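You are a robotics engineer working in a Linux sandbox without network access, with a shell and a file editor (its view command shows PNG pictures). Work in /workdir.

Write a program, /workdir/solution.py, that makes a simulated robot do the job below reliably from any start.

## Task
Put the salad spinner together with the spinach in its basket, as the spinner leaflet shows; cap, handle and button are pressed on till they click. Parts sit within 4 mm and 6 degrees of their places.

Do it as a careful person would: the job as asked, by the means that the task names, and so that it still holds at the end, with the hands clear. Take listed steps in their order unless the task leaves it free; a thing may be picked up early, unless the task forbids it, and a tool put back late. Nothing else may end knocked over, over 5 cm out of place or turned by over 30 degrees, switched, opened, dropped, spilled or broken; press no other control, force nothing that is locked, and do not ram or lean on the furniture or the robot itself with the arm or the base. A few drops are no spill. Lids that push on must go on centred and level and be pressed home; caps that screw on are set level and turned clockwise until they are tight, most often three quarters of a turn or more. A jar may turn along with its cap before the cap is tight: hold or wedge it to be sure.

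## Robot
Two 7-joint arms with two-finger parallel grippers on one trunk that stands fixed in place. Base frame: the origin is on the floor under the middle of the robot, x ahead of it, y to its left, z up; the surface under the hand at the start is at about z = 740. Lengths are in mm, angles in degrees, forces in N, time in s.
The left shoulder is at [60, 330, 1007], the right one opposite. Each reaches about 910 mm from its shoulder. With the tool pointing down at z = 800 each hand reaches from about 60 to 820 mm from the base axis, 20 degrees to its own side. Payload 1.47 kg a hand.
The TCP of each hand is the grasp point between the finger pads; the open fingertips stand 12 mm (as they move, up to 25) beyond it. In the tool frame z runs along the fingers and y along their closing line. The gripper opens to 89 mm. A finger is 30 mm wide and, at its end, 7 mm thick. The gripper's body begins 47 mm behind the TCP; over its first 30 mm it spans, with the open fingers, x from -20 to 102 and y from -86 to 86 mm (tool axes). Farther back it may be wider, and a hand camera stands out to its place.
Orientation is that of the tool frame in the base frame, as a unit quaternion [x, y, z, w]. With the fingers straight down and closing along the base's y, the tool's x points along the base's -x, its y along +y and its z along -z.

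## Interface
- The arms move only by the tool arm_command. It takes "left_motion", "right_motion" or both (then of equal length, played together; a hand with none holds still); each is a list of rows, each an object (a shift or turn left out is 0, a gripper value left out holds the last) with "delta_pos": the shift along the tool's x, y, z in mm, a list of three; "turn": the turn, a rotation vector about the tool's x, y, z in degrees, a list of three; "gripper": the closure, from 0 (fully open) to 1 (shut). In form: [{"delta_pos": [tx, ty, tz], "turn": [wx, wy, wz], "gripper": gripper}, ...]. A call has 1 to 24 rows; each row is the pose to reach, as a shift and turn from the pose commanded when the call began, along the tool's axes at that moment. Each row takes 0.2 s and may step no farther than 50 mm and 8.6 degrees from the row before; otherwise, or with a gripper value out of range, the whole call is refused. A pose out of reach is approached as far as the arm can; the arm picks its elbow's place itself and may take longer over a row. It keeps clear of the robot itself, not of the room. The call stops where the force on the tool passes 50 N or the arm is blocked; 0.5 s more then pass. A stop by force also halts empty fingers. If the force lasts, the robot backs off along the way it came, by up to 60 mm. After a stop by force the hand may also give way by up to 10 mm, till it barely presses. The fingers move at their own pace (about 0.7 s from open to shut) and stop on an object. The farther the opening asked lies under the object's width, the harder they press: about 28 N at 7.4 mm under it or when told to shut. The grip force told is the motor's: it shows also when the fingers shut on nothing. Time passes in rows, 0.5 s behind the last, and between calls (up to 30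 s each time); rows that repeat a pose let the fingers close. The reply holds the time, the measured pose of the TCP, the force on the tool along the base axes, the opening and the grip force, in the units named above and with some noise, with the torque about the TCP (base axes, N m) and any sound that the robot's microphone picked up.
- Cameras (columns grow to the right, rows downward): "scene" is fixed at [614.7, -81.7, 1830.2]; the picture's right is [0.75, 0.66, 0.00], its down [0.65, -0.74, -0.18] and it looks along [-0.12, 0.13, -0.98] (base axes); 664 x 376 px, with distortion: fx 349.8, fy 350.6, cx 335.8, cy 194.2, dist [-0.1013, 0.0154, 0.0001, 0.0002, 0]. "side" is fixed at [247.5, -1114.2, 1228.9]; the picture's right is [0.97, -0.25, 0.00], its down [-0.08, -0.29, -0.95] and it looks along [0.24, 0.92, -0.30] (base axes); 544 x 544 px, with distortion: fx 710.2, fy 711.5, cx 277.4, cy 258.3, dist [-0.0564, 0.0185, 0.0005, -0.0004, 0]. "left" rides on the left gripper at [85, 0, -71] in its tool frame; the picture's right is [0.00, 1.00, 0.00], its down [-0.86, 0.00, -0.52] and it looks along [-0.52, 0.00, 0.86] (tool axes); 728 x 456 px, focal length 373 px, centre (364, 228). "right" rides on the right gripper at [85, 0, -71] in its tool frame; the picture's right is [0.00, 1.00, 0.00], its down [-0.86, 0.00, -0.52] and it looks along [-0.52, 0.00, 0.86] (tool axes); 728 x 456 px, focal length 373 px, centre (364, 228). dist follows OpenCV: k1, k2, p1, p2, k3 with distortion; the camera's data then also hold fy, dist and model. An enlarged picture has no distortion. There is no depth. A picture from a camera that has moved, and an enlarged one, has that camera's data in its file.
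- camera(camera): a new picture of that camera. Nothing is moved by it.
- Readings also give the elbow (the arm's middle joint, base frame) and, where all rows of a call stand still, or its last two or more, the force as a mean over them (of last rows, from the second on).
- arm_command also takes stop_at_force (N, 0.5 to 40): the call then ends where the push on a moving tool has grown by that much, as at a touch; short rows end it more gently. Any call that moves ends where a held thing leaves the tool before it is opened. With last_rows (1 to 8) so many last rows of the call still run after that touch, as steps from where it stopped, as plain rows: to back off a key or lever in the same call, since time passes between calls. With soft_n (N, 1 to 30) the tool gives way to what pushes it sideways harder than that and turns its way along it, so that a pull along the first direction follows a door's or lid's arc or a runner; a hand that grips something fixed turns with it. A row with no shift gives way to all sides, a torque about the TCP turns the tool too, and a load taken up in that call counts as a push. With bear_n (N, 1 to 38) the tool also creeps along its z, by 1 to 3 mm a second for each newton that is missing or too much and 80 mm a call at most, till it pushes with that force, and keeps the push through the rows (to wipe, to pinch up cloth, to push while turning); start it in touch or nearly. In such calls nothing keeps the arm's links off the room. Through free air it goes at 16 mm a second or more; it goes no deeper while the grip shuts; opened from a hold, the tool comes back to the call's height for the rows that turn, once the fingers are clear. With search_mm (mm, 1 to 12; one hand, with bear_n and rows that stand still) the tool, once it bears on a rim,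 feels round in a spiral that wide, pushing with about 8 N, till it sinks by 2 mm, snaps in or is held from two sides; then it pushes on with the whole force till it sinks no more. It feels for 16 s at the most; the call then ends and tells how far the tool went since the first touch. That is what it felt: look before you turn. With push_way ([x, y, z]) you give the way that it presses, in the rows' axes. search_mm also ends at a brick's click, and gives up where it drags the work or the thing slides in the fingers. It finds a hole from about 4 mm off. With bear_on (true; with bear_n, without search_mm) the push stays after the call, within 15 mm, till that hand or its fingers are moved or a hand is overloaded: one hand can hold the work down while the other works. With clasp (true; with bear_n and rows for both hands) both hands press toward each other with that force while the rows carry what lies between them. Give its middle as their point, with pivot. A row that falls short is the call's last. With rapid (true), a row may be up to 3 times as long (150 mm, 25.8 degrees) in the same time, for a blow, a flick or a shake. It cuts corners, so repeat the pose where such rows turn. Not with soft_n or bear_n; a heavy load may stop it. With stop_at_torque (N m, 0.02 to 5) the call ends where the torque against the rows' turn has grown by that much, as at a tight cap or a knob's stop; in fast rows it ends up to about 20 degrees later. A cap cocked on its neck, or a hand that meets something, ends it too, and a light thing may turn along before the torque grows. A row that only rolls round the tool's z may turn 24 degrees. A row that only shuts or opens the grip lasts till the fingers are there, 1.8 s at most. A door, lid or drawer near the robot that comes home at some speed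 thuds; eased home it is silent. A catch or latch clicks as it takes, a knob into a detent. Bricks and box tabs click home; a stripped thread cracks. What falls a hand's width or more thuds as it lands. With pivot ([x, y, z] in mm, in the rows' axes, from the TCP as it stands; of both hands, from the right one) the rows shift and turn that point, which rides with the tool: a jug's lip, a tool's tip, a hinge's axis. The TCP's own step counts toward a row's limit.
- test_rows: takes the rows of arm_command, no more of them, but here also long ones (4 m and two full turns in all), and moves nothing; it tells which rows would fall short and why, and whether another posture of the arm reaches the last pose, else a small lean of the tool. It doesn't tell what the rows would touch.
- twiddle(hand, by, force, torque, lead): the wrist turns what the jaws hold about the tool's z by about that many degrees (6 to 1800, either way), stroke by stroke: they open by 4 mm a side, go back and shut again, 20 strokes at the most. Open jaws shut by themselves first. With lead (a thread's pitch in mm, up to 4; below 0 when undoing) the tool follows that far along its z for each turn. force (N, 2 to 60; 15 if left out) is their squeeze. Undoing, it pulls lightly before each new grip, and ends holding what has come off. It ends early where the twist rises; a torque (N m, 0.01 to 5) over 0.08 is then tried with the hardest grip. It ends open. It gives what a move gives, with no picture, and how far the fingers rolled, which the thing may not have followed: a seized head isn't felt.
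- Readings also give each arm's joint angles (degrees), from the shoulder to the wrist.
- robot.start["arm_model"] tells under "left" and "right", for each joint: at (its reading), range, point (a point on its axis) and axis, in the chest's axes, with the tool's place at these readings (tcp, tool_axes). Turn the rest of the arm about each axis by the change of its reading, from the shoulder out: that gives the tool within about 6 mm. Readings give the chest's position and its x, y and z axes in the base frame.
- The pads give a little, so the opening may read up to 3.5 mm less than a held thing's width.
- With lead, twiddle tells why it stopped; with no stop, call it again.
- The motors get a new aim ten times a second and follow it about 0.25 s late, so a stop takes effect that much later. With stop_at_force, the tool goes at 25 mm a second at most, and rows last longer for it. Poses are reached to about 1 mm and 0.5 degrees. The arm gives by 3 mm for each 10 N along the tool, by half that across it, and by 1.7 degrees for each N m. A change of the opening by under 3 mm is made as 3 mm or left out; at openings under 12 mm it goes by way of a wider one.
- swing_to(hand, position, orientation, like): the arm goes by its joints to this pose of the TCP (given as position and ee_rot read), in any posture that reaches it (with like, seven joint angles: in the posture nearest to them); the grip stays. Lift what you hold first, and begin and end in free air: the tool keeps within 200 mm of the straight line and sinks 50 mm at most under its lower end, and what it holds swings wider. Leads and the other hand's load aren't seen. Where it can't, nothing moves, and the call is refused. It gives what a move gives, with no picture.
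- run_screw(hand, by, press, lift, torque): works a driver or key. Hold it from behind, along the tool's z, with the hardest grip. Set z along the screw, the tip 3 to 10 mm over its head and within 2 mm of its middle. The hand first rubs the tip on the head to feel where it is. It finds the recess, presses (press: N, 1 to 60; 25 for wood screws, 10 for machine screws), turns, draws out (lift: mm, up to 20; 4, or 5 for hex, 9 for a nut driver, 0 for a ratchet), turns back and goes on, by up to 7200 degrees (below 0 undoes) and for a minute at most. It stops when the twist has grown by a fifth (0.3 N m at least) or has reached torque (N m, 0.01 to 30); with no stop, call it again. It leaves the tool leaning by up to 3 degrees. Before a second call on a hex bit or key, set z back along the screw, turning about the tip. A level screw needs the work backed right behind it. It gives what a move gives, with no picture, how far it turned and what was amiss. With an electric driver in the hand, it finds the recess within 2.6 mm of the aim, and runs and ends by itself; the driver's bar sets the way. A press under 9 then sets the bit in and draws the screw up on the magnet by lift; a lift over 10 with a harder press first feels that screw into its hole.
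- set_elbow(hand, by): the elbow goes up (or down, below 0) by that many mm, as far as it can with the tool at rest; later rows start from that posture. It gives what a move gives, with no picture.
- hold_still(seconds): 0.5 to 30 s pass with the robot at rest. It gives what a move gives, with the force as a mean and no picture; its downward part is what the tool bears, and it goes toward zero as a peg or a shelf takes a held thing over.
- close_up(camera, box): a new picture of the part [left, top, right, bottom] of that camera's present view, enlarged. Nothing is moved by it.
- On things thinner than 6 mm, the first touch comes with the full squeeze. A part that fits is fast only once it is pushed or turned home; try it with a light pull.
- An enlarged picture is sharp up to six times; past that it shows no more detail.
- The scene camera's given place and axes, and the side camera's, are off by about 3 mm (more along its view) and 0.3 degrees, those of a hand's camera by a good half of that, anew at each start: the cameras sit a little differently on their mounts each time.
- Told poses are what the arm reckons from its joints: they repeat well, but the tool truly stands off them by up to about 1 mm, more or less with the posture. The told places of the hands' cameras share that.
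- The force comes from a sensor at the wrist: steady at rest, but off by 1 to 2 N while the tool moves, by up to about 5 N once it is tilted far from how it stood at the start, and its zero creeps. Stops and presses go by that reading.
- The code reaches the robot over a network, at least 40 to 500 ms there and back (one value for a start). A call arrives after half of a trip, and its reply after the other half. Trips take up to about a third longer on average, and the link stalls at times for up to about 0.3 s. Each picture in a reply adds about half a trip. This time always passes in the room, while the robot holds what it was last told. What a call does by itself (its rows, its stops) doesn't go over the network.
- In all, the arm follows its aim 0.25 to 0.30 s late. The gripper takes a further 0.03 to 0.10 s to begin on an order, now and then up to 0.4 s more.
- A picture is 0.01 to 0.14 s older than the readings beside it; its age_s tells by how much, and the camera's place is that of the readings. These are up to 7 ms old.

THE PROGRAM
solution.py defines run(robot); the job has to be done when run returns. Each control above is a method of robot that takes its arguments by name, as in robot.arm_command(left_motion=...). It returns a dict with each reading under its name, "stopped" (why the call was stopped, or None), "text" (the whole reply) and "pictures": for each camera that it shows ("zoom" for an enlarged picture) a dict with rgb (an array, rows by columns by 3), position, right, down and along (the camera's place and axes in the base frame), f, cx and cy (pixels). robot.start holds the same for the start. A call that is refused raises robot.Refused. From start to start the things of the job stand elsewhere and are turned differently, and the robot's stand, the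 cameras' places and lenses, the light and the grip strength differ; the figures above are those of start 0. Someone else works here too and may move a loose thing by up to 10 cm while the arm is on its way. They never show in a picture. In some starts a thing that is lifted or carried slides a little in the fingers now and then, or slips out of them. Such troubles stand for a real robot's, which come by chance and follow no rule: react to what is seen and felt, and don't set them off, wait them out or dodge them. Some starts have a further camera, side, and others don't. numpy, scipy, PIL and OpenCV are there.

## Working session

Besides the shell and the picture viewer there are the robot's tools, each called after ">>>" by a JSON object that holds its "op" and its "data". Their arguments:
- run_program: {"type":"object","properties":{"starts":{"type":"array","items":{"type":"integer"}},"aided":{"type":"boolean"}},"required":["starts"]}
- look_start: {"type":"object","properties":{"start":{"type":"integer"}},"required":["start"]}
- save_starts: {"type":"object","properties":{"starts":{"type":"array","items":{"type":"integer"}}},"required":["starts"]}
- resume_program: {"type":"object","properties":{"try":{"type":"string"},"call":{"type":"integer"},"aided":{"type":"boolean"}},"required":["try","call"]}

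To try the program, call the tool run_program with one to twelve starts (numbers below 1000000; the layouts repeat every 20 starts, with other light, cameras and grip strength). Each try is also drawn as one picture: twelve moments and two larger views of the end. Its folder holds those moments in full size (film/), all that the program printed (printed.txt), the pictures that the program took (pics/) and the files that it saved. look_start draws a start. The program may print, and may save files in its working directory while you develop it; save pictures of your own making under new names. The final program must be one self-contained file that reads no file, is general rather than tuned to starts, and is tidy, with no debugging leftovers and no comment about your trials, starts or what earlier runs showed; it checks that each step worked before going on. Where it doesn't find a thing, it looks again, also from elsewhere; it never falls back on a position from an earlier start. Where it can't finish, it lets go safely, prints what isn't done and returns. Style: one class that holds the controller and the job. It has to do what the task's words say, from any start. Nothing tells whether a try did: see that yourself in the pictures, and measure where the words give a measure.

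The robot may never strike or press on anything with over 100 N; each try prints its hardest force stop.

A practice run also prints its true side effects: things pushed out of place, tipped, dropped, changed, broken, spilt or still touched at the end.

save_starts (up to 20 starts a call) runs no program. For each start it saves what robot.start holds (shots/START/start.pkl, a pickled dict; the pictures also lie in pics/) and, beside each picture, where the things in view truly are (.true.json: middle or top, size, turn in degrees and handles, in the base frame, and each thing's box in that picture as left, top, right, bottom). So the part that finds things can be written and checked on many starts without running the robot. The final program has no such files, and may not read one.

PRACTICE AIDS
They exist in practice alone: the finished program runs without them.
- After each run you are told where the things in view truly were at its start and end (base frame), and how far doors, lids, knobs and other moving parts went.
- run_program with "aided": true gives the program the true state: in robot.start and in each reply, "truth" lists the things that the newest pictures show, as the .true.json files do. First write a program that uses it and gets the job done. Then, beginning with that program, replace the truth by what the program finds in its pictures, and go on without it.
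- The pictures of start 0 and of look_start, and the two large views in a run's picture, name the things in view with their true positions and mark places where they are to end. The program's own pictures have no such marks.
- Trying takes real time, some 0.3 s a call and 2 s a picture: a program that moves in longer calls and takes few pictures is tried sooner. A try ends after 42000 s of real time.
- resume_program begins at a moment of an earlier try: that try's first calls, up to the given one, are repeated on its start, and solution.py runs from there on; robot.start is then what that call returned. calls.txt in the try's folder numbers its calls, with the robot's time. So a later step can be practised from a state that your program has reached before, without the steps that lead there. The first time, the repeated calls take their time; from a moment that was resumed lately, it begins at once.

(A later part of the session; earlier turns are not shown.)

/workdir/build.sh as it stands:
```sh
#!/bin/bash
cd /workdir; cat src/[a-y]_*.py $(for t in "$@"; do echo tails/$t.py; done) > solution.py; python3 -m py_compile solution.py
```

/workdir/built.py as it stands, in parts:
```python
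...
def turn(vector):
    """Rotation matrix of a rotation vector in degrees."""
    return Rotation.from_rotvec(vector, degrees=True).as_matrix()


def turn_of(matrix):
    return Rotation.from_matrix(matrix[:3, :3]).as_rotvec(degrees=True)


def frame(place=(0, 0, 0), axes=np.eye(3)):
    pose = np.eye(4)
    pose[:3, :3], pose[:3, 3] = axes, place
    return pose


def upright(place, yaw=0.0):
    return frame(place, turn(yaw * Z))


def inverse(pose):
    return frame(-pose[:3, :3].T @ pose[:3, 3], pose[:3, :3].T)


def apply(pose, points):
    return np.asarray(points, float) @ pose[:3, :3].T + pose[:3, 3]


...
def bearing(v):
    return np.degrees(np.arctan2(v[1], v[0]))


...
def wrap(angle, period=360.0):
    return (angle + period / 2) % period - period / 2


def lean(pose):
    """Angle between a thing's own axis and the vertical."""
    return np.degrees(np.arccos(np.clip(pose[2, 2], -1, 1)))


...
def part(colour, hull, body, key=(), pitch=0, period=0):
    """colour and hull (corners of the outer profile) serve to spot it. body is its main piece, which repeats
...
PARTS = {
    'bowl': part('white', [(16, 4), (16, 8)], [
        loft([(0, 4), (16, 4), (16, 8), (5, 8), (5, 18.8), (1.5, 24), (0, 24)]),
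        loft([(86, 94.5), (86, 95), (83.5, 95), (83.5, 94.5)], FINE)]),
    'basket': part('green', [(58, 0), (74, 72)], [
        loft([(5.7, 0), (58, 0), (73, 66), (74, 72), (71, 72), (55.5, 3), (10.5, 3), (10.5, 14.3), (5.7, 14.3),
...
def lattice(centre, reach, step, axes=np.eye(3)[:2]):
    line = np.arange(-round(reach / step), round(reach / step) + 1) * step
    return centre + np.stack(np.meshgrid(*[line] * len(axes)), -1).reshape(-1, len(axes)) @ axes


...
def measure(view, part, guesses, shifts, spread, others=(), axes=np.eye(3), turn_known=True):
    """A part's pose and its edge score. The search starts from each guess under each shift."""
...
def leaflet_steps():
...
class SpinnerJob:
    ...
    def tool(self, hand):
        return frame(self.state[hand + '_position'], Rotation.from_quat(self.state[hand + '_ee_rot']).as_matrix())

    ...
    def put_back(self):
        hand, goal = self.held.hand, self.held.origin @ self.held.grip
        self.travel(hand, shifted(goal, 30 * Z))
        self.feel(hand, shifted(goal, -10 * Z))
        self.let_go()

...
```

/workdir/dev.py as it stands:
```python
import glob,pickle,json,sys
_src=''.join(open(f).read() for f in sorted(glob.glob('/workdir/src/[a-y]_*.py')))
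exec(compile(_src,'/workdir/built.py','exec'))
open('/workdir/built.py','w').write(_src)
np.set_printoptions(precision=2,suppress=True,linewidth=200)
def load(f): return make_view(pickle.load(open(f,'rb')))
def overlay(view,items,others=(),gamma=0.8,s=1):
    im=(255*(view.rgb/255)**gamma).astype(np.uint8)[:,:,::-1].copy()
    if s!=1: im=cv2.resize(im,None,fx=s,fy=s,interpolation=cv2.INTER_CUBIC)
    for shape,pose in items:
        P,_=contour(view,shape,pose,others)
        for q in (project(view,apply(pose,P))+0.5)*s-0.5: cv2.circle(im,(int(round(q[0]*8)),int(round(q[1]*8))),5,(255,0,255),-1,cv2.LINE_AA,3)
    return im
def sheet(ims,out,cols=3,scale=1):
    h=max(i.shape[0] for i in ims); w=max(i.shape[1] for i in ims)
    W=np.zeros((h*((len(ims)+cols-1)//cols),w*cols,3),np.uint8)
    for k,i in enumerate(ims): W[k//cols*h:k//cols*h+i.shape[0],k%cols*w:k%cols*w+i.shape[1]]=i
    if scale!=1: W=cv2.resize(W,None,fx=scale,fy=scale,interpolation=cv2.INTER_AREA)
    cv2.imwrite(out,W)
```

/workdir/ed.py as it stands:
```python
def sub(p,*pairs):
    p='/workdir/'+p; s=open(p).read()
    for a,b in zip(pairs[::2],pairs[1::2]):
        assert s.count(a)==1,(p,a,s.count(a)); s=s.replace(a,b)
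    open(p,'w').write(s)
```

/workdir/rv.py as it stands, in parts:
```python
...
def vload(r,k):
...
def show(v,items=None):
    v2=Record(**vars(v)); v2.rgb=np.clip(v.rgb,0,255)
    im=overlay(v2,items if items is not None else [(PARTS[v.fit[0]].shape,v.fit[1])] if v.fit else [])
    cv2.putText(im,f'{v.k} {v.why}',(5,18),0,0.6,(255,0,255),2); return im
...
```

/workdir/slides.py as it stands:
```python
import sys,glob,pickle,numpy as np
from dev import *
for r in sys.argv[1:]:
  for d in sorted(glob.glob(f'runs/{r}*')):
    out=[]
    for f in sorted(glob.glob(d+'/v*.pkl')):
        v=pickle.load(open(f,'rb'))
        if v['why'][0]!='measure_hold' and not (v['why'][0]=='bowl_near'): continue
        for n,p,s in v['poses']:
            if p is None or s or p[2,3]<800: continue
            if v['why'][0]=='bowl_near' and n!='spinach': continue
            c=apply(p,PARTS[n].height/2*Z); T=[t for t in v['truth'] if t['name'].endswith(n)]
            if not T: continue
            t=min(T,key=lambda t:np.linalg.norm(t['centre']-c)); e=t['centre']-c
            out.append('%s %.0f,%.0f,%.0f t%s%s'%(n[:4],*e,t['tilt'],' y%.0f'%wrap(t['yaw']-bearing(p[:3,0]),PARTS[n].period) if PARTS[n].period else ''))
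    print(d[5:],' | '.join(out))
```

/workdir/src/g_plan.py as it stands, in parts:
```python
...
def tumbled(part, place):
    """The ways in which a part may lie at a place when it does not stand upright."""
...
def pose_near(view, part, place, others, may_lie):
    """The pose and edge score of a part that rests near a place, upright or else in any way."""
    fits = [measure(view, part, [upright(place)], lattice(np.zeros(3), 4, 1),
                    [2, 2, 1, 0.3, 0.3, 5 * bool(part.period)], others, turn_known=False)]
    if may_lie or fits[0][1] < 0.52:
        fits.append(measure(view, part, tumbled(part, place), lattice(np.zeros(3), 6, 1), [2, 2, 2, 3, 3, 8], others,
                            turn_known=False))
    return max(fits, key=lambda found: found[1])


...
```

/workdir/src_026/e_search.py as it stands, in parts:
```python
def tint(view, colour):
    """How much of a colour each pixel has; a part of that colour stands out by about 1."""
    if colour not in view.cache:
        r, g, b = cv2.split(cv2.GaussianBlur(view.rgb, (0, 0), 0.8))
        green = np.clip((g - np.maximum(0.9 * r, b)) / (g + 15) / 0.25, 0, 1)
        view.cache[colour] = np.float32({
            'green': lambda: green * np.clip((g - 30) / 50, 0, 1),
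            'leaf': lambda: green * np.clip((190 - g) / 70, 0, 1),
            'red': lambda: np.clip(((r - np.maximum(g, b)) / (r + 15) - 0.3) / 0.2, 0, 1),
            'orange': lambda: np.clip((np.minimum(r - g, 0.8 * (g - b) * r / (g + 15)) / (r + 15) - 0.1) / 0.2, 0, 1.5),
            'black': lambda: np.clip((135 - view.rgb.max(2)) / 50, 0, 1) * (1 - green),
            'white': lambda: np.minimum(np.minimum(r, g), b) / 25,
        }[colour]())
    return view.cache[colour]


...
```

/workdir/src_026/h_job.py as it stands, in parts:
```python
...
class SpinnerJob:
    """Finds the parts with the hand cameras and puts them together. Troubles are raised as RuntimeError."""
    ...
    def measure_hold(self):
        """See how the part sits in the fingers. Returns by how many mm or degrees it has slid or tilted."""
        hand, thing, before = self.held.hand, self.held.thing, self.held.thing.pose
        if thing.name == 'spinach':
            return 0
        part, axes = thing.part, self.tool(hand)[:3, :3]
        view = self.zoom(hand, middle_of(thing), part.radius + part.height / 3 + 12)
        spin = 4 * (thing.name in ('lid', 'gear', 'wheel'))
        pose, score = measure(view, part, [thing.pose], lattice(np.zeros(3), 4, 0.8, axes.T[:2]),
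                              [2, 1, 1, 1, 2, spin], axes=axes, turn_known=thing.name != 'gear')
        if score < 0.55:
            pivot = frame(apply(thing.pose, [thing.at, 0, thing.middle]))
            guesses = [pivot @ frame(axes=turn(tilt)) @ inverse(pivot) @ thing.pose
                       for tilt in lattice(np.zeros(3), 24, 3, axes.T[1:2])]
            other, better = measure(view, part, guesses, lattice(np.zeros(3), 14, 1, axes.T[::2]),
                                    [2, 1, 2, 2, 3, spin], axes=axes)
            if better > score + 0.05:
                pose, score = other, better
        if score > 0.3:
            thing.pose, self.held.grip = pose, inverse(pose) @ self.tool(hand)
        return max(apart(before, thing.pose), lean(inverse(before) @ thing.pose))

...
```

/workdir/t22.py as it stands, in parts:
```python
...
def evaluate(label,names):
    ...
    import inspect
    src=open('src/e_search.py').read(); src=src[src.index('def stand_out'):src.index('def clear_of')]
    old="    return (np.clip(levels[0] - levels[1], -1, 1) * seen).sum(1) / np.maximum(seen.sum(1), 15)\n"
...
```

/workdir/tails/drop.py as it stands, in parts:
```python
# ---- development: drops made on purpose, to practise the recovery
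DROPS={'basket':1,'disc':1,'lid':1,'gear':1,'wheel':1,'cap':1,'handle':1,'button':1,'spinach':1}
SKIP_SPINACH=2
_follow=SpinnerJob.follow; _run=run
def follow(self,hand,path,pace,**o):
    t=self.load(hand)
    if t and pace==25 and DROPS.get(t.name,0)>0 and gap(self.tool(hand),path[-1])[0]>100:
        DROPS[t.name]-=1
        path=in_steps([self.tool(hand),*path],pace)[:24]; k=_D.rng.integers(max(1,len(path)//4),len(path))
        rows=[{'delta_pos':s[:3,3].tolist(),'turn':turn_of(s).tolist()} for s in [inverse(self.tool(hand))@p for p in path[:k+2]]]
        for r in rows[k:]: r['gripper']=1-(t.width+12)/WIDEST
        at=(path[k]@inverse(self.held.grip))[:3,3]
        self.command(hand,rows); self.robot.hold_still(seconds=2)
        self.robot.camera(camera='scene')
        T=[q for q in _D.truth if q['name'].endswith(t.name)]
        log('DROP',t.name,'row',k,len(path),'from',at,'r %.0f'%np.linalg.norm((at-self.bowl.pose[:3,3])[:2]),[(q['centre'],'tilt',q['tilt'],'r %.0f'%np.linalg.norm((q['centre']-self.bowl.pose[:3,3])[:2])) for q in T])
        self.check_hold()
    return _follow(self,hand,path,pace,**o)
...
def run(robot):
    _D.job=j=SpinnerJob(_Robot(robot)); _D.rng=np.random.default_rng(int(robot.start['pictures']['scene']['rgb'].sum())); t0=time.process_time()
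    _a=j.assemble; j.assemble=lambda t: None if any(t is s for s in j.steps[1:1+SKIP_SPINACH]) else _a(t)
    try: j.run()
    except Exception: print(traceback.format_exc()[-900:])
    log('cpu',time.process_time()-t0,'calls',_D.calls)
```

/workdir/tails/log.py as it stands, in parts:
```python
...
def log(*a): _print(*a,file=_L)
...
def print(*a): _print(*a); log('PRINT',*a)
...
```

```bash
cd /workdir && python3 - <<'E'
from ed import sub
sub('src/e_search.py', "np.clip((135 - view.rgb.max(2)) / 50, 0, 1) * (1 - green),", "2 * np.log(270 / (np.maximum(np.maximum(r, g), b) + 15)) * (1 - green),")
E
python3 -c "
from t22 import *
evaluate('new',['cap'])"; grep -H "MEASURE measure_hold" runs/02[356]*/log.txt | sed -E 's/runs\///; s/\/log.txt: +MEASURE measure_hold put//; s/ z [0-9.]+//; s/true.*//; s/  +/ /g' | awk '$5<0.62' ; grep -h "MEASURE measure_hold" runs/02[356]*/log.txt | wc -l; python3 slides.py 025 026 | tail -20
```

```text
new cap true min/med 0.75 1.00 false med/max 0.62 0.71 worst rank 0 n 13
023_start0 basket #21 score 0.56 err [ 1. 2. -1.2] yaw 0.0 lean 0.8/0 
023_start0 handle #80 score 0.29 err [ 2.2 0.8 -0.4] yaw 0.0 lean 0.2/8 
023_start1 basket #24 score 0.56 err [ 0.2 0.2 -0.4] yaw 0.0 lean 0.2/0 
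023_start1 disc #46 score 0.28 err [0.4 0.9 9.6] yaw -0.1 lean 0.6/1 
023_start4 basket #26 score 0.53 err [-0.5 0.3 -0.2] yaw 0.0 lean 0.3/0 
023_start4 basket #26 score 0.51 err [-0.6 0.3 -0.1] yaw 0.0 lean 0.4/0 
025_start5 basket #26 score 0.47 err [-0.5 0.1 -1.5] yaw 0.0 lean 0.2/0 
025_start5 basket #26 score 0.47 err [-0.4 -0. -1.7] yaw 0.0 lean 0.4/0 
025_start5 wheel #75 score 0.60 err [-0.5 -0.8 -0.8] yaw 0.4 lean 0.6/1 
026_start0 basket #21 score 0.57 err [-0.1 0.3 -1.7] yaw 0.0 lean 0.5/0 
026_start1 basket #24 score 0.57 err [-0.6 0.1 -1.6] yaw 0.0 lean 0.8/0 
026_start1 wheel #68 score 0.14 err [-1.3 0.9 0.7] yaw -4.1 lean 0.3/3 
026_start1 wheel #68 score 0.11 err [ 1.5 -8.8 7.4] yaw -4.6 lean 9.4/3 
026_start3 basket #21 score 0.55 err [ 0.6 0.4 -0.6] yaw 0.0 lean 0.3/0 
026_start3 basket #21 score 0.54 err [ 0.6 0.4 -0.5] yaw 0.0 lean 0.3/0 
026_start3 wheel #65 score 0.60 err [ 0.5 -1. -0.8] yaw 0.0 lean 0.1/0 
026_start7 basket #21 score 0.45 err [-0.4 -0.5 -0.3] yaw 0.0 lean 0.9/0 
026_start7 basket #21 score 0.46 err [-0.4 -0.5 -0.3] yaw 0.0 lean 0.9/0 
026_start7 lid #53 score 0.40 err [ 3.8 -2.6 2.8] yaw 2.7 lean 1.6/1 
026_start7 wheel #67 score 0.17 err [ 2.6 -1. 1.7] yaw -5.2 lean 0.6/2 
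026_start7 wheel #67 score 0.23 err [1.8 1.5 2.3] yaw -4.2 lean 2.9/2 
026_start8 basket #22 score 0.52 err [-0.5 -0.7 -1. ] yaw 0.0 lean 0.8/0 
026_start8 basket #22 score 0.52 err [-0.3 -0.2 -0.9] yaw 0.0 lean 0.2/0 
026_start9 basket #21 score 0.53 err [-0. -0.5 0.4] yaw 0.0 lean 0.4/0 
026_start9 basket #21 score 0.53 err [-0.1 -0.6 0.4] yaw 0.0 lean 0.3/0 
026_start9 gear #59 score 0.61 err [ 0.1 -0.4 -0.6] yaw 0.3 lean 0.4/0 
026_start9 wheel #66 score 0.57 err [0.1 1. 0.6] yaw -0.4 lean 0.3/0 
91
025_start5 bask 1,0,1 t0 | spin 0,-2,-0 t0 | spin 0,-0,-0 t0 | spin -1,1,-0 t1 | disc -1,-1,1 t0 y1 | lid -0,-1,-0 t0 y-1 | gear 0,1,1 t0 y0 | whee 1,1,1 t1 y-1 | cap 0,1,1 t0 | hand -1,2,2 t0 | butt -0,1,1 t0
026_start0 bask 0,-0,1 t0 | spin 0,1,0 t0 | spin 1,0,-10 t0 | spin -1,-0,1 t0 | disc 0,-1,0 t0 y0 | lid 1,-0,-1 t1 y-1 | gear -1,1,1 t0 y-1 | whee -1,1,-1 t0 y-0 | cap 0,-1,1 t0 | hand -0,0,1 t0 | butt 0,0,1 t0
026_start1 bask 0,-0,1 t0 | spin -0,-1,-0 t0 | spin 1,1,-0 t0 | spin 0,0,0 t0 | disc 1,1,0 t0 y-1 | lid -1,-1,0 t0 y-0 | gear -1,1,0 t0 y0 | whee -2,0,-1 t3 y4 | whee 0,1,0 t1 y1 | cap -1,-0,1 t0 | hand -0,-0,-5 t1 | butt -1,-1,1 t0
026_start3 bask -1,-0,1 t0 | spin -1,-1,1 t0 | spin -2,-0,0 t0 | disc -0,0,-1 t0 y-1 | lid 0,1,2 t0 y-1 | gear -0,1,2 t0 y0 | whee -0,1,1 t0 y-1 | cap 0,2,2 t0 | hand 1,-1,1 t0 | butt -0,0,2 t1
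026_start7 bask -0,0,0 t0 | spin 1,0,0 t0 | spin 0,0,0 t0 | spin 2,-0,-0 t0 | disc 1,1,-0 t0 y1 | lid -2,0,-3 t1 y-4 | lid 1,0,0 t1 y-1 | gear 0,0,0 t0 y-8 | whee -2,0,-1 t2 y4 | cap -0,-0,1 t0 | hand -0,0,-0 t1 | butt 0,1,1 t0
026_start8 bask 1,0,1 t0 | spin -1,0,0 t1 | spin 1,2,-0 t0 | spin 2,0,0 t1 | disc -1,1,-0 t0 y-1 | lid -0,1,1 t0 y-0 | gear 0,1,0 t0 y-0 | whee -2,-0,2 t0 y1 | cap -1,-1,2 t0 | hand -1,1,1 t0 | hand -1,1,1 t0 | butt -1,2,1 t0
026_start9 bask 0,1,-0 t0 | spin -1,1,0 t0 | spin 0,1,0 t0 | spin 2,1,-0 t0 | disc 1,2,-1 t0 y0 | lid 0,0,0 t0 y-0 | gear 0,0,0 t0 y-0 | whee 1,-1,-0 t0 y-2 | cap -0,-1,2 t0 | hand -0,-1,2 t1 | hand -0,0,1 t0 | butt 0,0,1 t0
```

```bash
cd /workdir && cat > t23.py <<'E'
from rv import *
import time
S={t.name:t for t in leaflet_steps()}
def err(v,name,pose):
    t=[t for t in v.truth if t['name'].endswith(name)][0]; p=PARTS[name]
    return 'err %s yaw %.1f lean %.1f/%s'%(np.round(apply(pose,p.height/2*Z)-t['centre'],1),wrap(bearing(pose[:3,0])-t['yaw'],p.period or 1),lean(pose),t['tilt'])
for r,k,name in [('026_start1',68,'wheel'),('026_start7',67,'wheel'),('026_start7',53,'lid'),('023_start1',46,'disc'),('023_start0',80,'handle'),('026_start7',21,'basket'),('026_start9',66,'wheel')]:
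    v=vload(r,k); thing=S[name]; thing.pose={n:p for n,p,s in v.poses}[name]; part=thing.part; axes=v.tool[:3,:3]
    spin=4*(name in('lid','gear','wheel'))
    pivot=frame(apply(thing.pose,[thing.at,0,thing.middle]))
    for label,tilts,spins,reach in (('a',range(-24,25,3),np.arange(-2,2.1,.5)*spin if spin else [0],14),('b',range(-12,13,3),np.arange(-2,2.1,.5)*spin if spin else [0],10)):
        t0=time.time()
        guesses=[pivot@frame(axes=turn(t*axes[:,1])@turn(s*thing.pose[:3,2]))@inverse(pivot)@thing.pose for t in tilts for s in spins]
        pose,s=measure(v,part,guesses,lattice(np.zeros(3),reach,1,axes.T[::2]),[2,1,2,2,3,spin],axes=axes)
        print(r,k,name,label,'%.2f'%s,err(v,name,pose),'%.1fs'%(time.time()-t0))
E
python3 t23.py
```

```text
026_start1 68 wheel a 0.60 err [ 0.9 -0.4 -0.2] yaw -0.1 lean 3.2/3 2.0s
026_start1 68 wheel b 0.60 err [ 0.9 -0.4 -0.2] yaw -0.1 lean 3.2/3 0.7s
026_start7 67 wheel a 0.66 err [ 0.8 -0.5  0.2] yaw -0.4 lean 2.1/2 2.1s
026_start7 67 wheel b 0.66 err [ 0.8 -0.5  0.2] yaw -0.4 lean 2.1/2 0.7s
026_start7 53 lid a 0.74 err [-0.5 -0.5  0.1] yaw 0.1 lean 0.4/1 2.5s
026_start7 53 lid b 0.74 err [-0.5 -0.5  0.1] yaw 0.1 lean 0.4/1 0.9s
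023_start1 46 disc a 0.74 err [-0.7 -0.   0.4] yaw -0.1 lean 0.7/1 0.3s
023_start1 46 disc b 0.74 err [-0.7 -0.   0.4] yaw -0.1 lean 0.7/1 0.1s
023_start0 80 handle a 0.41 err [-2.2  6.1 14.1] yaw -0.3 lean 24.4/8 0.2s
023_start0 80 handle b 0.26 err [-1.8  4.2  8.7] yaw 0.4 lean 12.5/8 0.1s
026_start7 21 basket a 0.45 err [-0.4 -0.5 -0.3] yaw -0.0 lean 0.9/0 0.4s
026_start7 21 basket b 0.45 err [-0.4 -0.5 -0.3] yaw -0.0 lean 0.9/0 0.2s
026_start9 66 wheel a 0.48 err [ 0.  -0.   3.7] yaw -0.4 lean 7.2/0 1.5s
026_start9 66 wheel b 0.48 err [ 0.  -0.   3.7] yaw -0.4 lean 7.2/0 0.6s
```

```bash
cd /workdir && cat > t24.py <<'E'
from rv import *
import time
S={t.name:t for t in leaflet_steps()}
def err(v,name,pose):
    t=[t for t in v.truth if t['name'].endswith(name)][0]; p=PARTS[name]
    return 'err %s yaw %.1f lean %.1f/%s'%(np.round(apply(pose,p.height/2*Z)-t['centre'],1),wrap(bearing(pose[:3,0])-t['yaw'],p.period or 1),lean(pose),t['tilt'])
ims=[]
for r,k,name in [('023_start0',80,'handle'),('026_start1',68,'wheel'),('026_start7',67,'wheel'),('026_start7',53,'lid'),('023_start1',46,'disc'),('026_start9',66,'wheel')]:
    v=vload(r,k); thing=S[name]; thing.pose={n:p for n,p,s in v.poses}[name]; part=thing.part; axes=v.tool[:3,:3]
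    pivot=frame(apply(thing.pose,[thing.at,0,thing.middle]))
    t0=time.time()
    guesses=[pivot@frame(axes=turn(t))@inverse(pivot)@thing.pose for t in lattice(np.zeros(3),9,3,axes.T)]
    pose,s=measure(v,part,guesses,lattice(np.zeros(3),12,1,axes.T[::2]),[2,1,2,2,3,3],axes=axes)
    print(r,k,name,'%.2f'%s,err(v,name,pose),'%.1fs'%(time.time()-t0), 'turn in tool',turn_of(inverse(v.tool)@pose@inverse(thing.pose)@v.tool),'shift',(apply(pose,[thing.at,0,thing.middle])-pivot[:3,3])@axes)
    if name=='handle': ims=[show(v,[(part.shape,thing.pose)]),show(v,[(part.shape,pose)])]
sheet(ims,'v.png',2,0.8)
E
python3 t24.py
```

```text
023_start0 80 handle 0.68 err [ 0.5  0.2 -0.3] yaw -0.3 lean 7.8/8 3.3s turn in tool [-2.91 -0.4  -7.67] shift [-1.8  -0.48 -0.27]
026_start1 68 wheel 0.59 err [ 0.9 -0.4 -0.3] yaw -0.1 lean 3.0/3 3.9s turn in tool [ 0.15 -2.77 -3.66] shift [ 0.2   0.3  -0.18]
026_start7 67 wheel 0.66 err [ 0.8 -0.4  0.3] yaw -0.4 lean 2.1/2 4.3s turn in tool [-2.   -2.06 -3.4 ] shift [0.08 0.47 0.03]
026_start7 53 lid 0.74 err [-0.5 -0.5  0.1] yaw 0.1 lean 0.4/1 4.5s turn in tool [-0.03  0.51  3.71] shift [0.27 0.4  3.12]
023_start1 46 disc 0.74 err [-0.7 -0.   0.4] yaw -9.0 lean 0.7/1 3.6s turn in tool [-0.29 -0.01  8.97] shift [-0.29  0.35  8.92]
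026_start9 66 wheel 0.57 err [0.1 1.  0.6] yaw -0.4 lean 0.4/0 2.8s turn in tool [0.09 0.28 2.8 ] shift [ 0.07  0.04 -0.61]
```

View /workdir/v.png

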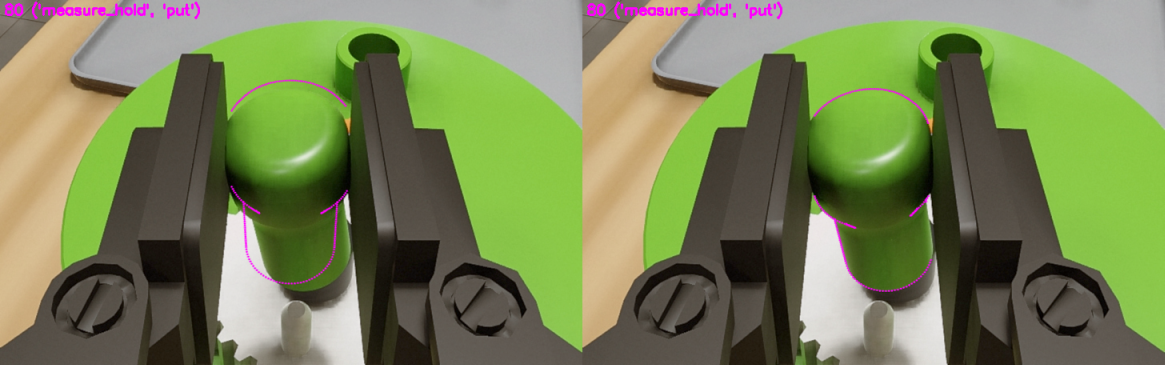

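```bash
cd /workdir && python3 - <<'E'
from ed import sub
sub('src/h_job.py', """        spin = 4 * (thing.name in ('lid', 'gear', 'wheel'))
""","""        spin = 4 * (thing.name != 'disc')
""","""            guesses = [pivot @ frame(axes=turn(tilt)) @ inverse(pivot) @ thing.pose
                       for tilt in lattice(np.zeros(3), 24, 3, axes.T[1:2])]
""","""            turns = [*lattice(np.zeros(3), 9, 3, axes.T[:3 if spin else 2]), *lattice(np.zeros(3), 24, 3, axes.T[1:2])]
            guesses = [pivot @ frame(axes=turn(vector)) @ inverse(pivot) @ thing.pose for vector in turns]
""", "lattice(np.zeros(3), 14, 1, axes.T[::2])", "lattice(np.zeros(3), 13, 1, axes.T[::2])")
E
cat > t25.py <<'E'
from rv import *
import re,time
S={t.name:t for t in leaflet_steps()}
bad=0;n=0
for f in sorted(glob.glob('runs/02[3-9]*/log.txt')):
    r=f.split('/')[1]
    for name,k in sorted(set(re.findall(r'MEASURE measure_hold put (\w+) #(\d+)',open(f).read()))):
        v=vload(r,int(k)); thing=S[name]; thing.pose={n:p for n,p,s in v.poses}[name]
        j=SpinnerJob.__new__(SpinnerJob); j.held=Record(hand='x',thing=thing,grip=None); j.tool=lambda h:v.tool; j.zoom=lambda *a:v
        ch=j.measure_hold(); t=[t for t in v.truth if t['name'].endswith(name)][0]; p=thing.part
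        e=apply(thing.pose,p.height/2*Z)-t['centre']; y=wrap(bearing(thing.pose[:3,0])-t['yaw'],p.period or 1e-3); n+=1
        if np.linalg.norm(e[:2])>1.6 or abs(e[2])>2 or abs(y)>1.5 or abs(lean(thing.pose)-t['tilt'])>1.5 or ch>3: print(r,k,name,'change %.1f'%ch,e.round(1),'yaw %.1f lean %.1f/%s'%(y,lean(thing.pose),t['tilt']),flush=True)
print(n)
E
python3 t25.py
```

```text
023_start0 21 basket change 0.5 [ 1.   2.  -1.2] yaw -0.0 lean 0.8/0
023_start0 80 handle change 7.8 [ 0.5  0.3 -0.4] yaw -0.0 lean 7.8/8
023_start0 53 lid change 0.2 [ 1.6 -0.4  1. ] yaw 0.9 lean 0.7/0
023_start4 94 button change 0.3 [-1.7  1.  -0.9] yaw -0.0 lean 0.3/0
025_start5 82 cap change 0.6 [-0.7 -1.8 -1.6] yaw 0.0 lean 0.2/0
026_start1 98 button change 0.8 [ 0.5  1.5 -0.5] yaw 0.0 lean 0.2/0
026_start3 72 cap change 0.5 [-0.6 -1.8 -1.4] yaw -0.0 lean 0.3/0
80
```

```bash
cd /workdir && for s in 025_start5 026_start7 026_start9; do echo == $s; grep -B9 -A9 "spinach is no longer" runs/$s/log.txt | grep -E "SPOTS|PRINT" | cut -c1-170; done; echo; n=$(grep -B400 "spinach has slipped" runs/026_start3/log.txt | grep -E "^[0-9]+ " | tail -1 | cut -d' ' -f1);  grep -B5 -A12 "spinach has slipped" runs/026_start3/log.txt | sed -E 's/ J( -?[0-9]+){7}//; s/  +/ /g' | cut -c1-200
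```

```text
== 025_start5
  SPOTS search spinach #39 40 0.02@705,176 0.01@735,163 0.00@783,170 0.00@781,226 0.00@757,185 
  SPOTS search spinach #39 330 0.78@775,363 0.38@877,-82 0.32@614,76 0.32@680,56 0.28@572,59 
  SPOTS identify spinach #40 10 0.81@775,363 z 744.0 err [-0.9  0.7 -0. ] yaw 0.0 lean 0.0/0 true [776.0, 363.0, 764.0]
  SPOTS review disc #39 5 0.93@576,354 
  SPOTS inspect spinach #41 11 0.06@768,357 z 744.0 err [ 53.7 -43.9  -0. ] yaw 0.0 lean 0.0/0 true [715.0, 401.0, 764.0]
PRINT Trying again: the spinach is no longer where it was.
  SPOTS search spinach #42 40 0.05@737,393 0.02@736,357 0.01@813,402 0.01@779,402 0.00@814,372 
  SPOTS search spinach #42 330 0.70@715,401 0.42@983,43 0.22@649,34 0.18@950,60 0.17@889,123 
  SPOTS identify spinach #43 10 0.80@715,401 z 744.0 err [0.9 0.1 0. ] yaw 0.0 lean 0.0/0 true [715.0, 401.0, 764.0]
  SPOTS review disc #42 5 0.87@572,352 
== 026_start7
  SPOTS search spinach #29 40 0.99@356,167 0.14@342,196 0.14@360,136 0.13@388,159 0.12@377,195 
  SPOTS identify spinach #30 10 0.97@356,167 z 744.0 err [-0.7 -1.7  0. ] yaw 0.0 lean 0.0/0 true [357.0, 169.0, 764.0]
  SPOTS review spinach #29 5 0.93@472,322 z 744.0 err [ 0.6 -1.3  0. ] yaw 0.0 lean 0.0/0 true [472.0, 324.0, 764.0]
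  SPOTS review disc #29 5 1.00@364,295 
  SPOTS inspect spinach #31 11 0.05@347,176 z 744.0 err [-70.2 -19.7   0. ] yaw 0.0 lean 0.0/0 true [418.0, 196.0, 764.0]
PRINT Trying again: the spinach is no longer where it was.
  SPOTS search spinach #32 40 0.16@396,185 0.00@317,128 0.00@347,128 0.00@377,128 0.00@332,154 
  SPOTS search spinach #32 330 0.98@419,194 0.95@472,322 0.35@678,-42 0.33@468,-21 0.29@674,171 
  SPOTS identify spinach #33 10 0.94@418,194 z 744.0 err [ 0.9 -1.5 -0. ] yaw 0.0 lean 0.0/0 true [418.0, 196.0, 764.0]
  SPOTS review spinach #32 5 0.95@472,322 z 744.0 err [ 1.  -1.2 -0. ] yaw 0.0 lean 0.0/0 true [472.0, 324.0, 764.0]
  SPOTS review disc #32 5 1.00@364,295 
== 026_start9
  SPOTS search spinach #34 40 0.80@759,458 0.18@746,431 0.16@737,478 0.15@779,433 0.14@767,488 
  SPOTS identify spinach #35 10 0.83@759,458 z 744.0 err [ 0.9 -2.4 -0. ] yaw 0.0 lean 0.0/0 true [759.0, 461.0, 764.0]
  SPOTS review disc #34 5 1.00@581,401 
  SPOTS inspect spinach #36 11 0.07@760,465 z 744.0 err [47.7 29.6 -0. ] yaw 0.0 lean 0.0/0 true [713.0, 436.0, 764.0]
PRINT Trying again: the spinach is no longer where it was.
  SPOTS search spinach #37 40 0.43@718,435 0.03@783,473 0.02@745,423 0.01@725,480 0.01@783,428 
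  SPOTS identify spinach #38 10 0.80@715,435 z 744.0 err [ 2.3 -0.6 -0. ] yaw 0.0 lean 0.0/0 true [713.0, 436.0, 764.0]
  SPOTS review disc #37 5 1.00@577,399 

59 112s l take/grasp 3 [530.2 210.5 780.5] yaw 105 lean 0 F [ 0.4 0.1 -0.3] o 40.0 0.0 
60 114s l take/grasp 3 [530.2 210.5 780.6] yaw 105 lean 0 F [0.1 0. 0. ] o 38.1 2.7 
61 115s l take/rise 3 [530.7 211. 800.2] yaw 105 lean 0 F [-0.1 -0.1 -0.7] o 38.1 2.4 
62 117s l put/travel 1 [530.4 210.6 804. ] yaw 105 lean 0 F [ 0. 0.2 -0.2] o 38.1 2.6 
63 120s l put/travel 12 [612.8 8.1 888.7] yaw 91 lean 0 F [-0.2 -0.1 -0.5] o 37.2 0.0 ['heard: thud', 'stopped in row 12 (left hand): the held thing left the tool; the commanded pose is now the measur
PRINT Trying again: the spinach has slipped out of the fingers.
64 122s l count_spinach/look_at/travel 3 [612.8 8.3 933.4] yaw 91 lean 0 F [0.1 0. 0.1] o 37.2 0.1 
65 124s l count_spinach/look_at/travel 6 [602.5 56. 944.1] yaw 120 lean 31 F [ 0. 0. -0.3] o 37.2 0.0 
66 126s l confirm/count_spinach/look_at/travel/set_fingers 1 [602.5 56. 944.1] yaw 120 lean 31 F [ 0.1 -0.1 -0.1] o 88.3 0.3 
 BEARINGS #27 [250] [(81, 764.0, 0), (91, 764.0, 0), (233, 771.0, 90)]
DONE True spinach z 751.0 err [10.1 -2.2 0. ] yaw 0.0 lean 0.0/90 true [599.0, -4.0, 771.0]
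68 129s l find/look_at/travel 11 [ 586.4 400.6 1039.1] yaw 150 lean 31 F [-0.2 -0.1 -0.1] o 88.3 0.0 
 SPOTS search spinach #28 40 0.98@616,381 0.15@586,390 0.12@651,408 0.12@640,360 0.11@610,412 
 SPOTS identify spinach #29 10 0.99@616,381 z 744.0 err [1. 0.5 0. ] yaw 0.0 lean 0.0/0 true [615.0, 381.0, 764.0]
 SPOTS review spinach #28 5 0.97@681,407 z 744.0 err [ 0.8 2. -0. ] yaw 0.0 lean 0.0/0 true [681.0, 406.0, 764.0]
 SPOTS review disc #28 5 1.00@508,347 
71 134s l take/travel 11 [616.3 381.9 865.2] yaw -135 lean 0 F [ 0. 0. -0.1] o 88.3 0.1 
72 136s l take/travel/set_fingers 1 [616.1 381.9 864.8] yaw -135 lean 0 F [ 0. -0.1 0.2] o 48.4 0.1 
--
105 199s l take/grasp 3 [681. 406.9 780.2] yaw 165 lean 0 F [ 0. -0.4 -0.1] o 40.0 0.0 
106 201s l take/grasp 3 [681.1 407. 780.3] yaw 165 lean 0 F [ 0.1 -0.2 -0.1] o 38.1 3.7 
107 203s l take/rise 3 [681.1 407.3 799.6] yaw 165 lean 0 F [-0.1 0. -0.1] o 38.1 3.8 
108 204s l put/travel 1 [680.5 407.4 804. ] yaw 165 lean 0 F [ 0. -0.1 -0.1] o 38.1 3.1 
109 206s l put/travel 17 [643.4 242.1 803.9] yaw 152 lean 0 F [ 0.4 -0.8 0.4] o 36.3 0.0 ['stopped in row 8 (left hand): the held thing left the tool; the commanded pose is now the measured one']
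PRINT Trying again: the spinach has slipped out of the fingers.
110 208s l find/look_at/travel 4 [643.1 242.2 877.5] yaw 152 lean 0 F [ 0.3 -0.3 -0.4] o 36.3 0.1 
111 210s l find/look_at/travel 6 [ 611.9 259.9 1039.9] yaw 150 lean 31 F [-0.3 0. 0. ] o 36.3 0.1 
112 212s l find/look_at/travel/set_fingers 1 [ 612.1 259.7 1039.1] yaw 150 lean 31 F [ 0. -0.2 0.1] o 88.3 0.1 
 SPOTS search spinach #36 40 0.97@640,247 0.14@634,216 0.14@609,253 0.13@638,279 0.11@666,264 
 SPOTS identify spinach #37 10 1.00@640,247 z 744.0 err [ 1. 0.3 -0. ] yaw 0.0 lean 0.0/0 true [640.0, 247.0, 764.0]
 SPOTS review disc #36 5 1.00@510,347 
115 216s l take/travel 6 [641.3 247.6 865.3] yaw 150 lean 0 F [ 0.3 -0.2 -0.2] o 88.3 0.0 
116 218s l take/travel/set_fingers 1 [641.1 247.9 865.4] yaw 150 lean 0 F [ 0.2 -0.1 -0.1] o 48.4 0.1 
117 221s l take/travel/feel 9 [640.3 246.7 822.9] yaw 150 lean 0 F [ 0.1 -0.3 -0.1] o 48.4 0.0 
 SPOTS inspect spinach #38 11 0.71@640,248 z 744.0 err [ 0.3 1.7 -0. ] yaw 0.0 lean 0.0/0 true [640.0, 247.0, 764.0]
119 223s l take 2 [641. 248. 818.8] yaw 150 lean 0 F [0. 0.1 0. ] o 48.4 0.1 
120 227s l take/feel 16 [641.3 247.1 780.3] yaw 150 lean 0 F [-0.2 0. 0.1] o 48.4 0.0 
```

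```bash
cd /workdir && grep -B3 -A16 "has slipped" runs/026_start8/log.txt | sed -E 's/ J( -?[0-9]+){7}//; s/  +/ /g' | grep -v "set_fingers\|review" | cut -c1-190
```

```text
142 222s l take/rise 3 [479.7 450.2 813.6] yaw 90 lean 0 F [ 0.7 -0.4 -0.6] o 8.1 28.0 
143 223s l put/travel 1 [479.8 451.1 817.5] yaw 90 lean 0 F [ 0.3 -0.3 -0.6] o 8.1 27.7 
144 224s l put/travel 16 [513.3 317.2 829. ] yaw 88 lean 0 F [0.1 0. 0.5] o 0.0 22.7 ['stopped in row 6 (left hand): the held thing left the tool; the commanded pose is now the measured one'
PRINT Trying again: the disc has slipped out of the fingers.
145 226s l gauge_base/look_at/travel 3 [513.1 317.4 877.7] yaw 88 lean 0 F [ 0.1 -0.1 0.3] o 0.0 22.6 
146 228s l gauge_base/look_at/travel 7 [565.1 114.1 982.4] yaw 90 lean 21 F [ 0.3 0.2 -0.1] o 0.0 22.9 
 MEASURE inspect gauge_base basket #44 score 0.66 z 747.6 err [-0.5 -1.2 -0.4] yaw 0.0 lean 0.0/0 true [565.0, 113.0, 784.0]
149 232s l find/unwind 11 [ 400.6 261.1 1059.9] yaw 168 lean 0 F [ 0. -0.5 -0.1] o 88.7 0.1 
150 SWING left [13.4, -25.9, -1.3, 126.5, -0.7, 79.2, 0.6] None
151 236s l find/look_at/travel 5 [ 477.1 319. 1039.1] yaw 180 lean 31 F [-0.7 -0.3 -0.3] o 88.7 0.0 
 SPOTS search disc #45 40 0.49@506,322 
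 SPOTS identify disc #46 10 0.55@507,321 
 MEASURE pose_near identify disc #46 score 0.08 z 744.0 err [ 6.8 -62.9 0.5] yaw 33.9 lean 0.0/0 true [497.0, 388.0, 765.0]
 MEASURE pose_near identify disc #46 score 0.06 z 771.1 err [ 6.7 -69.4 25.7] yaw 26.9 lean 24.2/0 true [497.0, 388.0, 765.0]
 SPOTS search disc #45 330 1.00@495,386 0.63@707,21 0.57@693,170 0.50@446,85 0.48@645,335 
 SPOTS identify disc #47 10 1.00@495,384 
 MEASURE pose_near identify disc #47 score 0.81 z 743.1 err [-0.8 -1.1 -0.4] yaw -1.8 lean 0.1/0 true [497.0, 388.0, 765.0]
 MEASURE pose_near identify disc #47 score 0.57 z 752.3 err [-2.3 -0.4 8.6] yaw 38.4 lean 6.6/0 true [497.0, 388.0, 765.0]
155 242s l take/travel 13 [496.2 386.3 865.3] yaw -92 lean 0 F [ 0.1 -0.5 -0.2] o 88.7 0.0 
--
162 252s l take/rise 3 [497.2 386.4 814. ] yaw -93 lean 0 F [ 0. -0.3 -0.9] o 8.1 28.1 
163 252s l put/travel 1 [497.7 387. 817.2] yaw -93 lean 0 F [-0.3 0.1 -0.4] o 8.1 27.8 
164 254s l put/travel 14 [526.9 258.7 902.9] yaw -93 lean 0 F [-0.1 -0.4 -0.3] o 0.0 22.6 ['stopped in row 8 (left hand): the held thing left the tool; the commanded pose is now the measured
PRINT Trying again: the disc has slipped out of the fingers.
165 256s l gauge_base/look_at/travel 2 [527. 259. 938.1] yaw -93 lean 0 F [ 0.2 -0.2 0. ] o 0.0 22.5 
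166 258s l gauge_base/look_at/travel 6 [564.3 110.8 983.5] yaw -120 lean 21 F [-0.4 -0.6 0.3] o 0.0 22.5 
 MEASURE inspect gauge_base basket #49 score 0.72 z 747.6 err [-0.5 -0.7 -0.4] yaw 0.0 lean 0.1/0 true [565.0, 113.0, 784.0]
169 261s l find/look_at/travel 5 [ 507.9 228.4 1039.1] yaw -120 lean 31 F [-0.7 -0.5 -0.3] o 88.7 0.0 
 SPOTS search disc #50 40 1.00@518,288 
 SPOTS identify disc #51 10 1.00@518,286 
 MEASURE pose_near identify disc #51 score 0.69 z 745.6 err [-1. -2.1 -2.9] yaw 12.3 lean 0.1/4 true [519.0, 291.0, 770.0]
 MEASURE pose_near identify disc #51 score 0.82 z 747.9 err [-1. -0.3 -0.7] yaw 2.7 lean 4.5/4 true [519.0, 291.0, 770.0]
172 264s l take/travel 7 [518.6 292.5 866.1] yaw -90 lean 4 F [ 0.1 -0.3 -0.2] o 88.7 0.0 
174 268s l take/travel/feel 8 [518.1 293.1 830.1] yaw -91 lean 5 F [ 0.5 -0.2 0. ] o 17.1 0.1 
 MEASURE inspect take disc #52 score 0.69 z 748.7 err [-0.2 -0.4 0.1] yaw 2.1 lean 4.2/4 true [519.0, 291.0, 770.0]
176 269s l take 1 [519. 292.5 827.8] yaw -91 lean 4 F [ 0.2 -0.2 0.1] o 17.1 0.0 
177 272s l take/feel 12 [518.4 292.8 798.7] yaw -91 lean 4 F [ 0. -0.1 -0.3] o 17.1 0.1 
--
256 389s r take/rise 3 [458.2 -18.3 801.9] yaw -113 lean 0 F [ 0.9 -0.4 -0.7] o 6.7 27.9 
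257 390s r put/travel 1 [458.5 -18.2 806.6] yaw -113 lean 0 F [ 0.7 -0.7 0. ] o 6.7 27.2 
258 392s r put/travel 22 [485.7 17.2 881.4] yaw -153 lean 0 F [ 0.3 -0.8 -0.4] o 0.0 21.0 ['stopped in row 6 (right hand): the held thing left the tool; the commanded pose is now the measure
PRINT Trying again: the wheel has slipped out of the fingers.
259 393s r gauge_base/look_at/travel 2 [485.8 16.9 911.7] yaw -153 lean 0 F [ 0.9 -0.6 -0.1] o 0.0 20.6 
260 394s r gauge_base/look_at/travel 6 [ 568.4 115.2 1066.5] yaw -150 lean 21 F [ 0.7 0.1 -0.1] o 0.0 21.3 
 MEASURE inspect gauge_base lid #73 score 0.83 z 829.8 err [0.6 0.5 0.3] yaw 0.5 lean 0.1/0 true [566.0, 114.0, 846.0]
263 399s r find/look_at/travel 6 [ 436. -10.6 1038.6] yaw -150 lean 31 F [0.8 0.1 0.2] o 88.7 0.1 
 SPOTS search wheel #74 40 0.44@482,27 0.43@446,-30 0.35@426,33 0.24@501,-15 
 SPOTS identify wheel #75 10 0.43@482,27 
 MEASURE pose_near identify wheel #75 score -0.00 z 743.9 err [ 1.3 65.9 0.4] yaw 175.8 lean 0.0/0 true [480.0, -42.0, 757.0]
 MEASURE pose_near identify wheel #75 score 0.08 z 756.3 err [ 3.7 70.7 11.7] yaw 25.6 lean 24.0/0 true [480.0, -42.0, 757.0]
 SPOTS identify wheel #76 10 0.39@444,-30 
 MEASURE pose_near identify wheel #76 score 0.03 z 743.9 err [-35.4 15.6 0.4] yaw 23.4 lean 0.0/0 true [480.0, -42.0, 757.0]
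 MEASURE pose_near identify wheel #76 score 0.09 z 756.4 err [-37.8 17.4 11.6] yaw 89.5 lean 25.0/0 true [480.0, -42.0, 757.0]
 SPOTS identify wheel #77 10 0.41@423,33 
 MEASURE pose_near identify wheel #77 score -0.01 z 744.0 err [-57.3 77.6 0.5] yaw 84.6 lean 0.0/0 true [480.0, -42.0, 757.0]
 MEASURE pose_near identify wheel #77 score 0.02 z 760.3 err [-55.4 70.3 14.8] yaw 102.2 lean 32.0/0 true [480.0, -42.0, 757.0]
 SPOTS identify wheel #78 10 0.34@489,-8 
```

```bash
cd /workdir && python3 - <<'E'
from ed import sub
sub('src/g_plan.py', """    fits = [measure(view, part, [upright(place)], lattice(np.zeros(3), 4, 1),
                    [2, 2, 1, 0.3, 0.3, 5 * bool(part.period)], others, turn_known=False)]
    if may_lie or fits[0][1] < 0.52:
        fits.append(measure(view, part, tumbled(part, place), lattice(np.zeros(3), 6, 1), [2, 2, 2, 3, 3, 8], others,
                            turn_known=False))
    return max(fits, key=lambda found: found[1])
""","""    pose, score = measure(view, part, [upright(place)], lattice(np.zeros(3), 4, 1),
                          [2, 2, 1, 0.3, 0.3, 5 * bool(part.period)], others, turn_known=False)
    if may_lie or score < 0.52:
        other, rival = measure(view, part, tumbled(part, place), lattice(np.zeros(3), 6, 1), [2, 2, 2, 3, 3, 8],
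                               others, turn_known=False)
        if rival - 0.07 > score:
            return other, rival - 0.07
    return pose, score
""")
sub('tails/drop.py',"DROPS={'basket':1,'disc':1,'lid':1,'gear':1,'wheel':1,'cap':1,'handle':1,'button':1,'spinach':1}","DROPS={'gear':2,'wheel':1,'cap':2,'handle':2,'button':2}",
"SKIP_SPINACH=2","SKIP_SPINACH=3",
"k=_D.rng.integers(max(1,len(path)//4),len(path))","k=_D.rng.integers(max(1,len(path)//2),len(path))",
"    try: j.run()\n","""    _p=j.persist
    def persist(action,*a):
        try: return _p(action,*a)
        except RuntimeError as e:
            if not a or a[0].name not in ('gear','cap','handle','button'): raise
            log('PRINT GAVE UP',a[0].name,e)
            if j.held: j.put_back()
    j.persist=persist
    try: j.run()
""")
E
./build.sh log drop && echo ok
```

```text
ok
```

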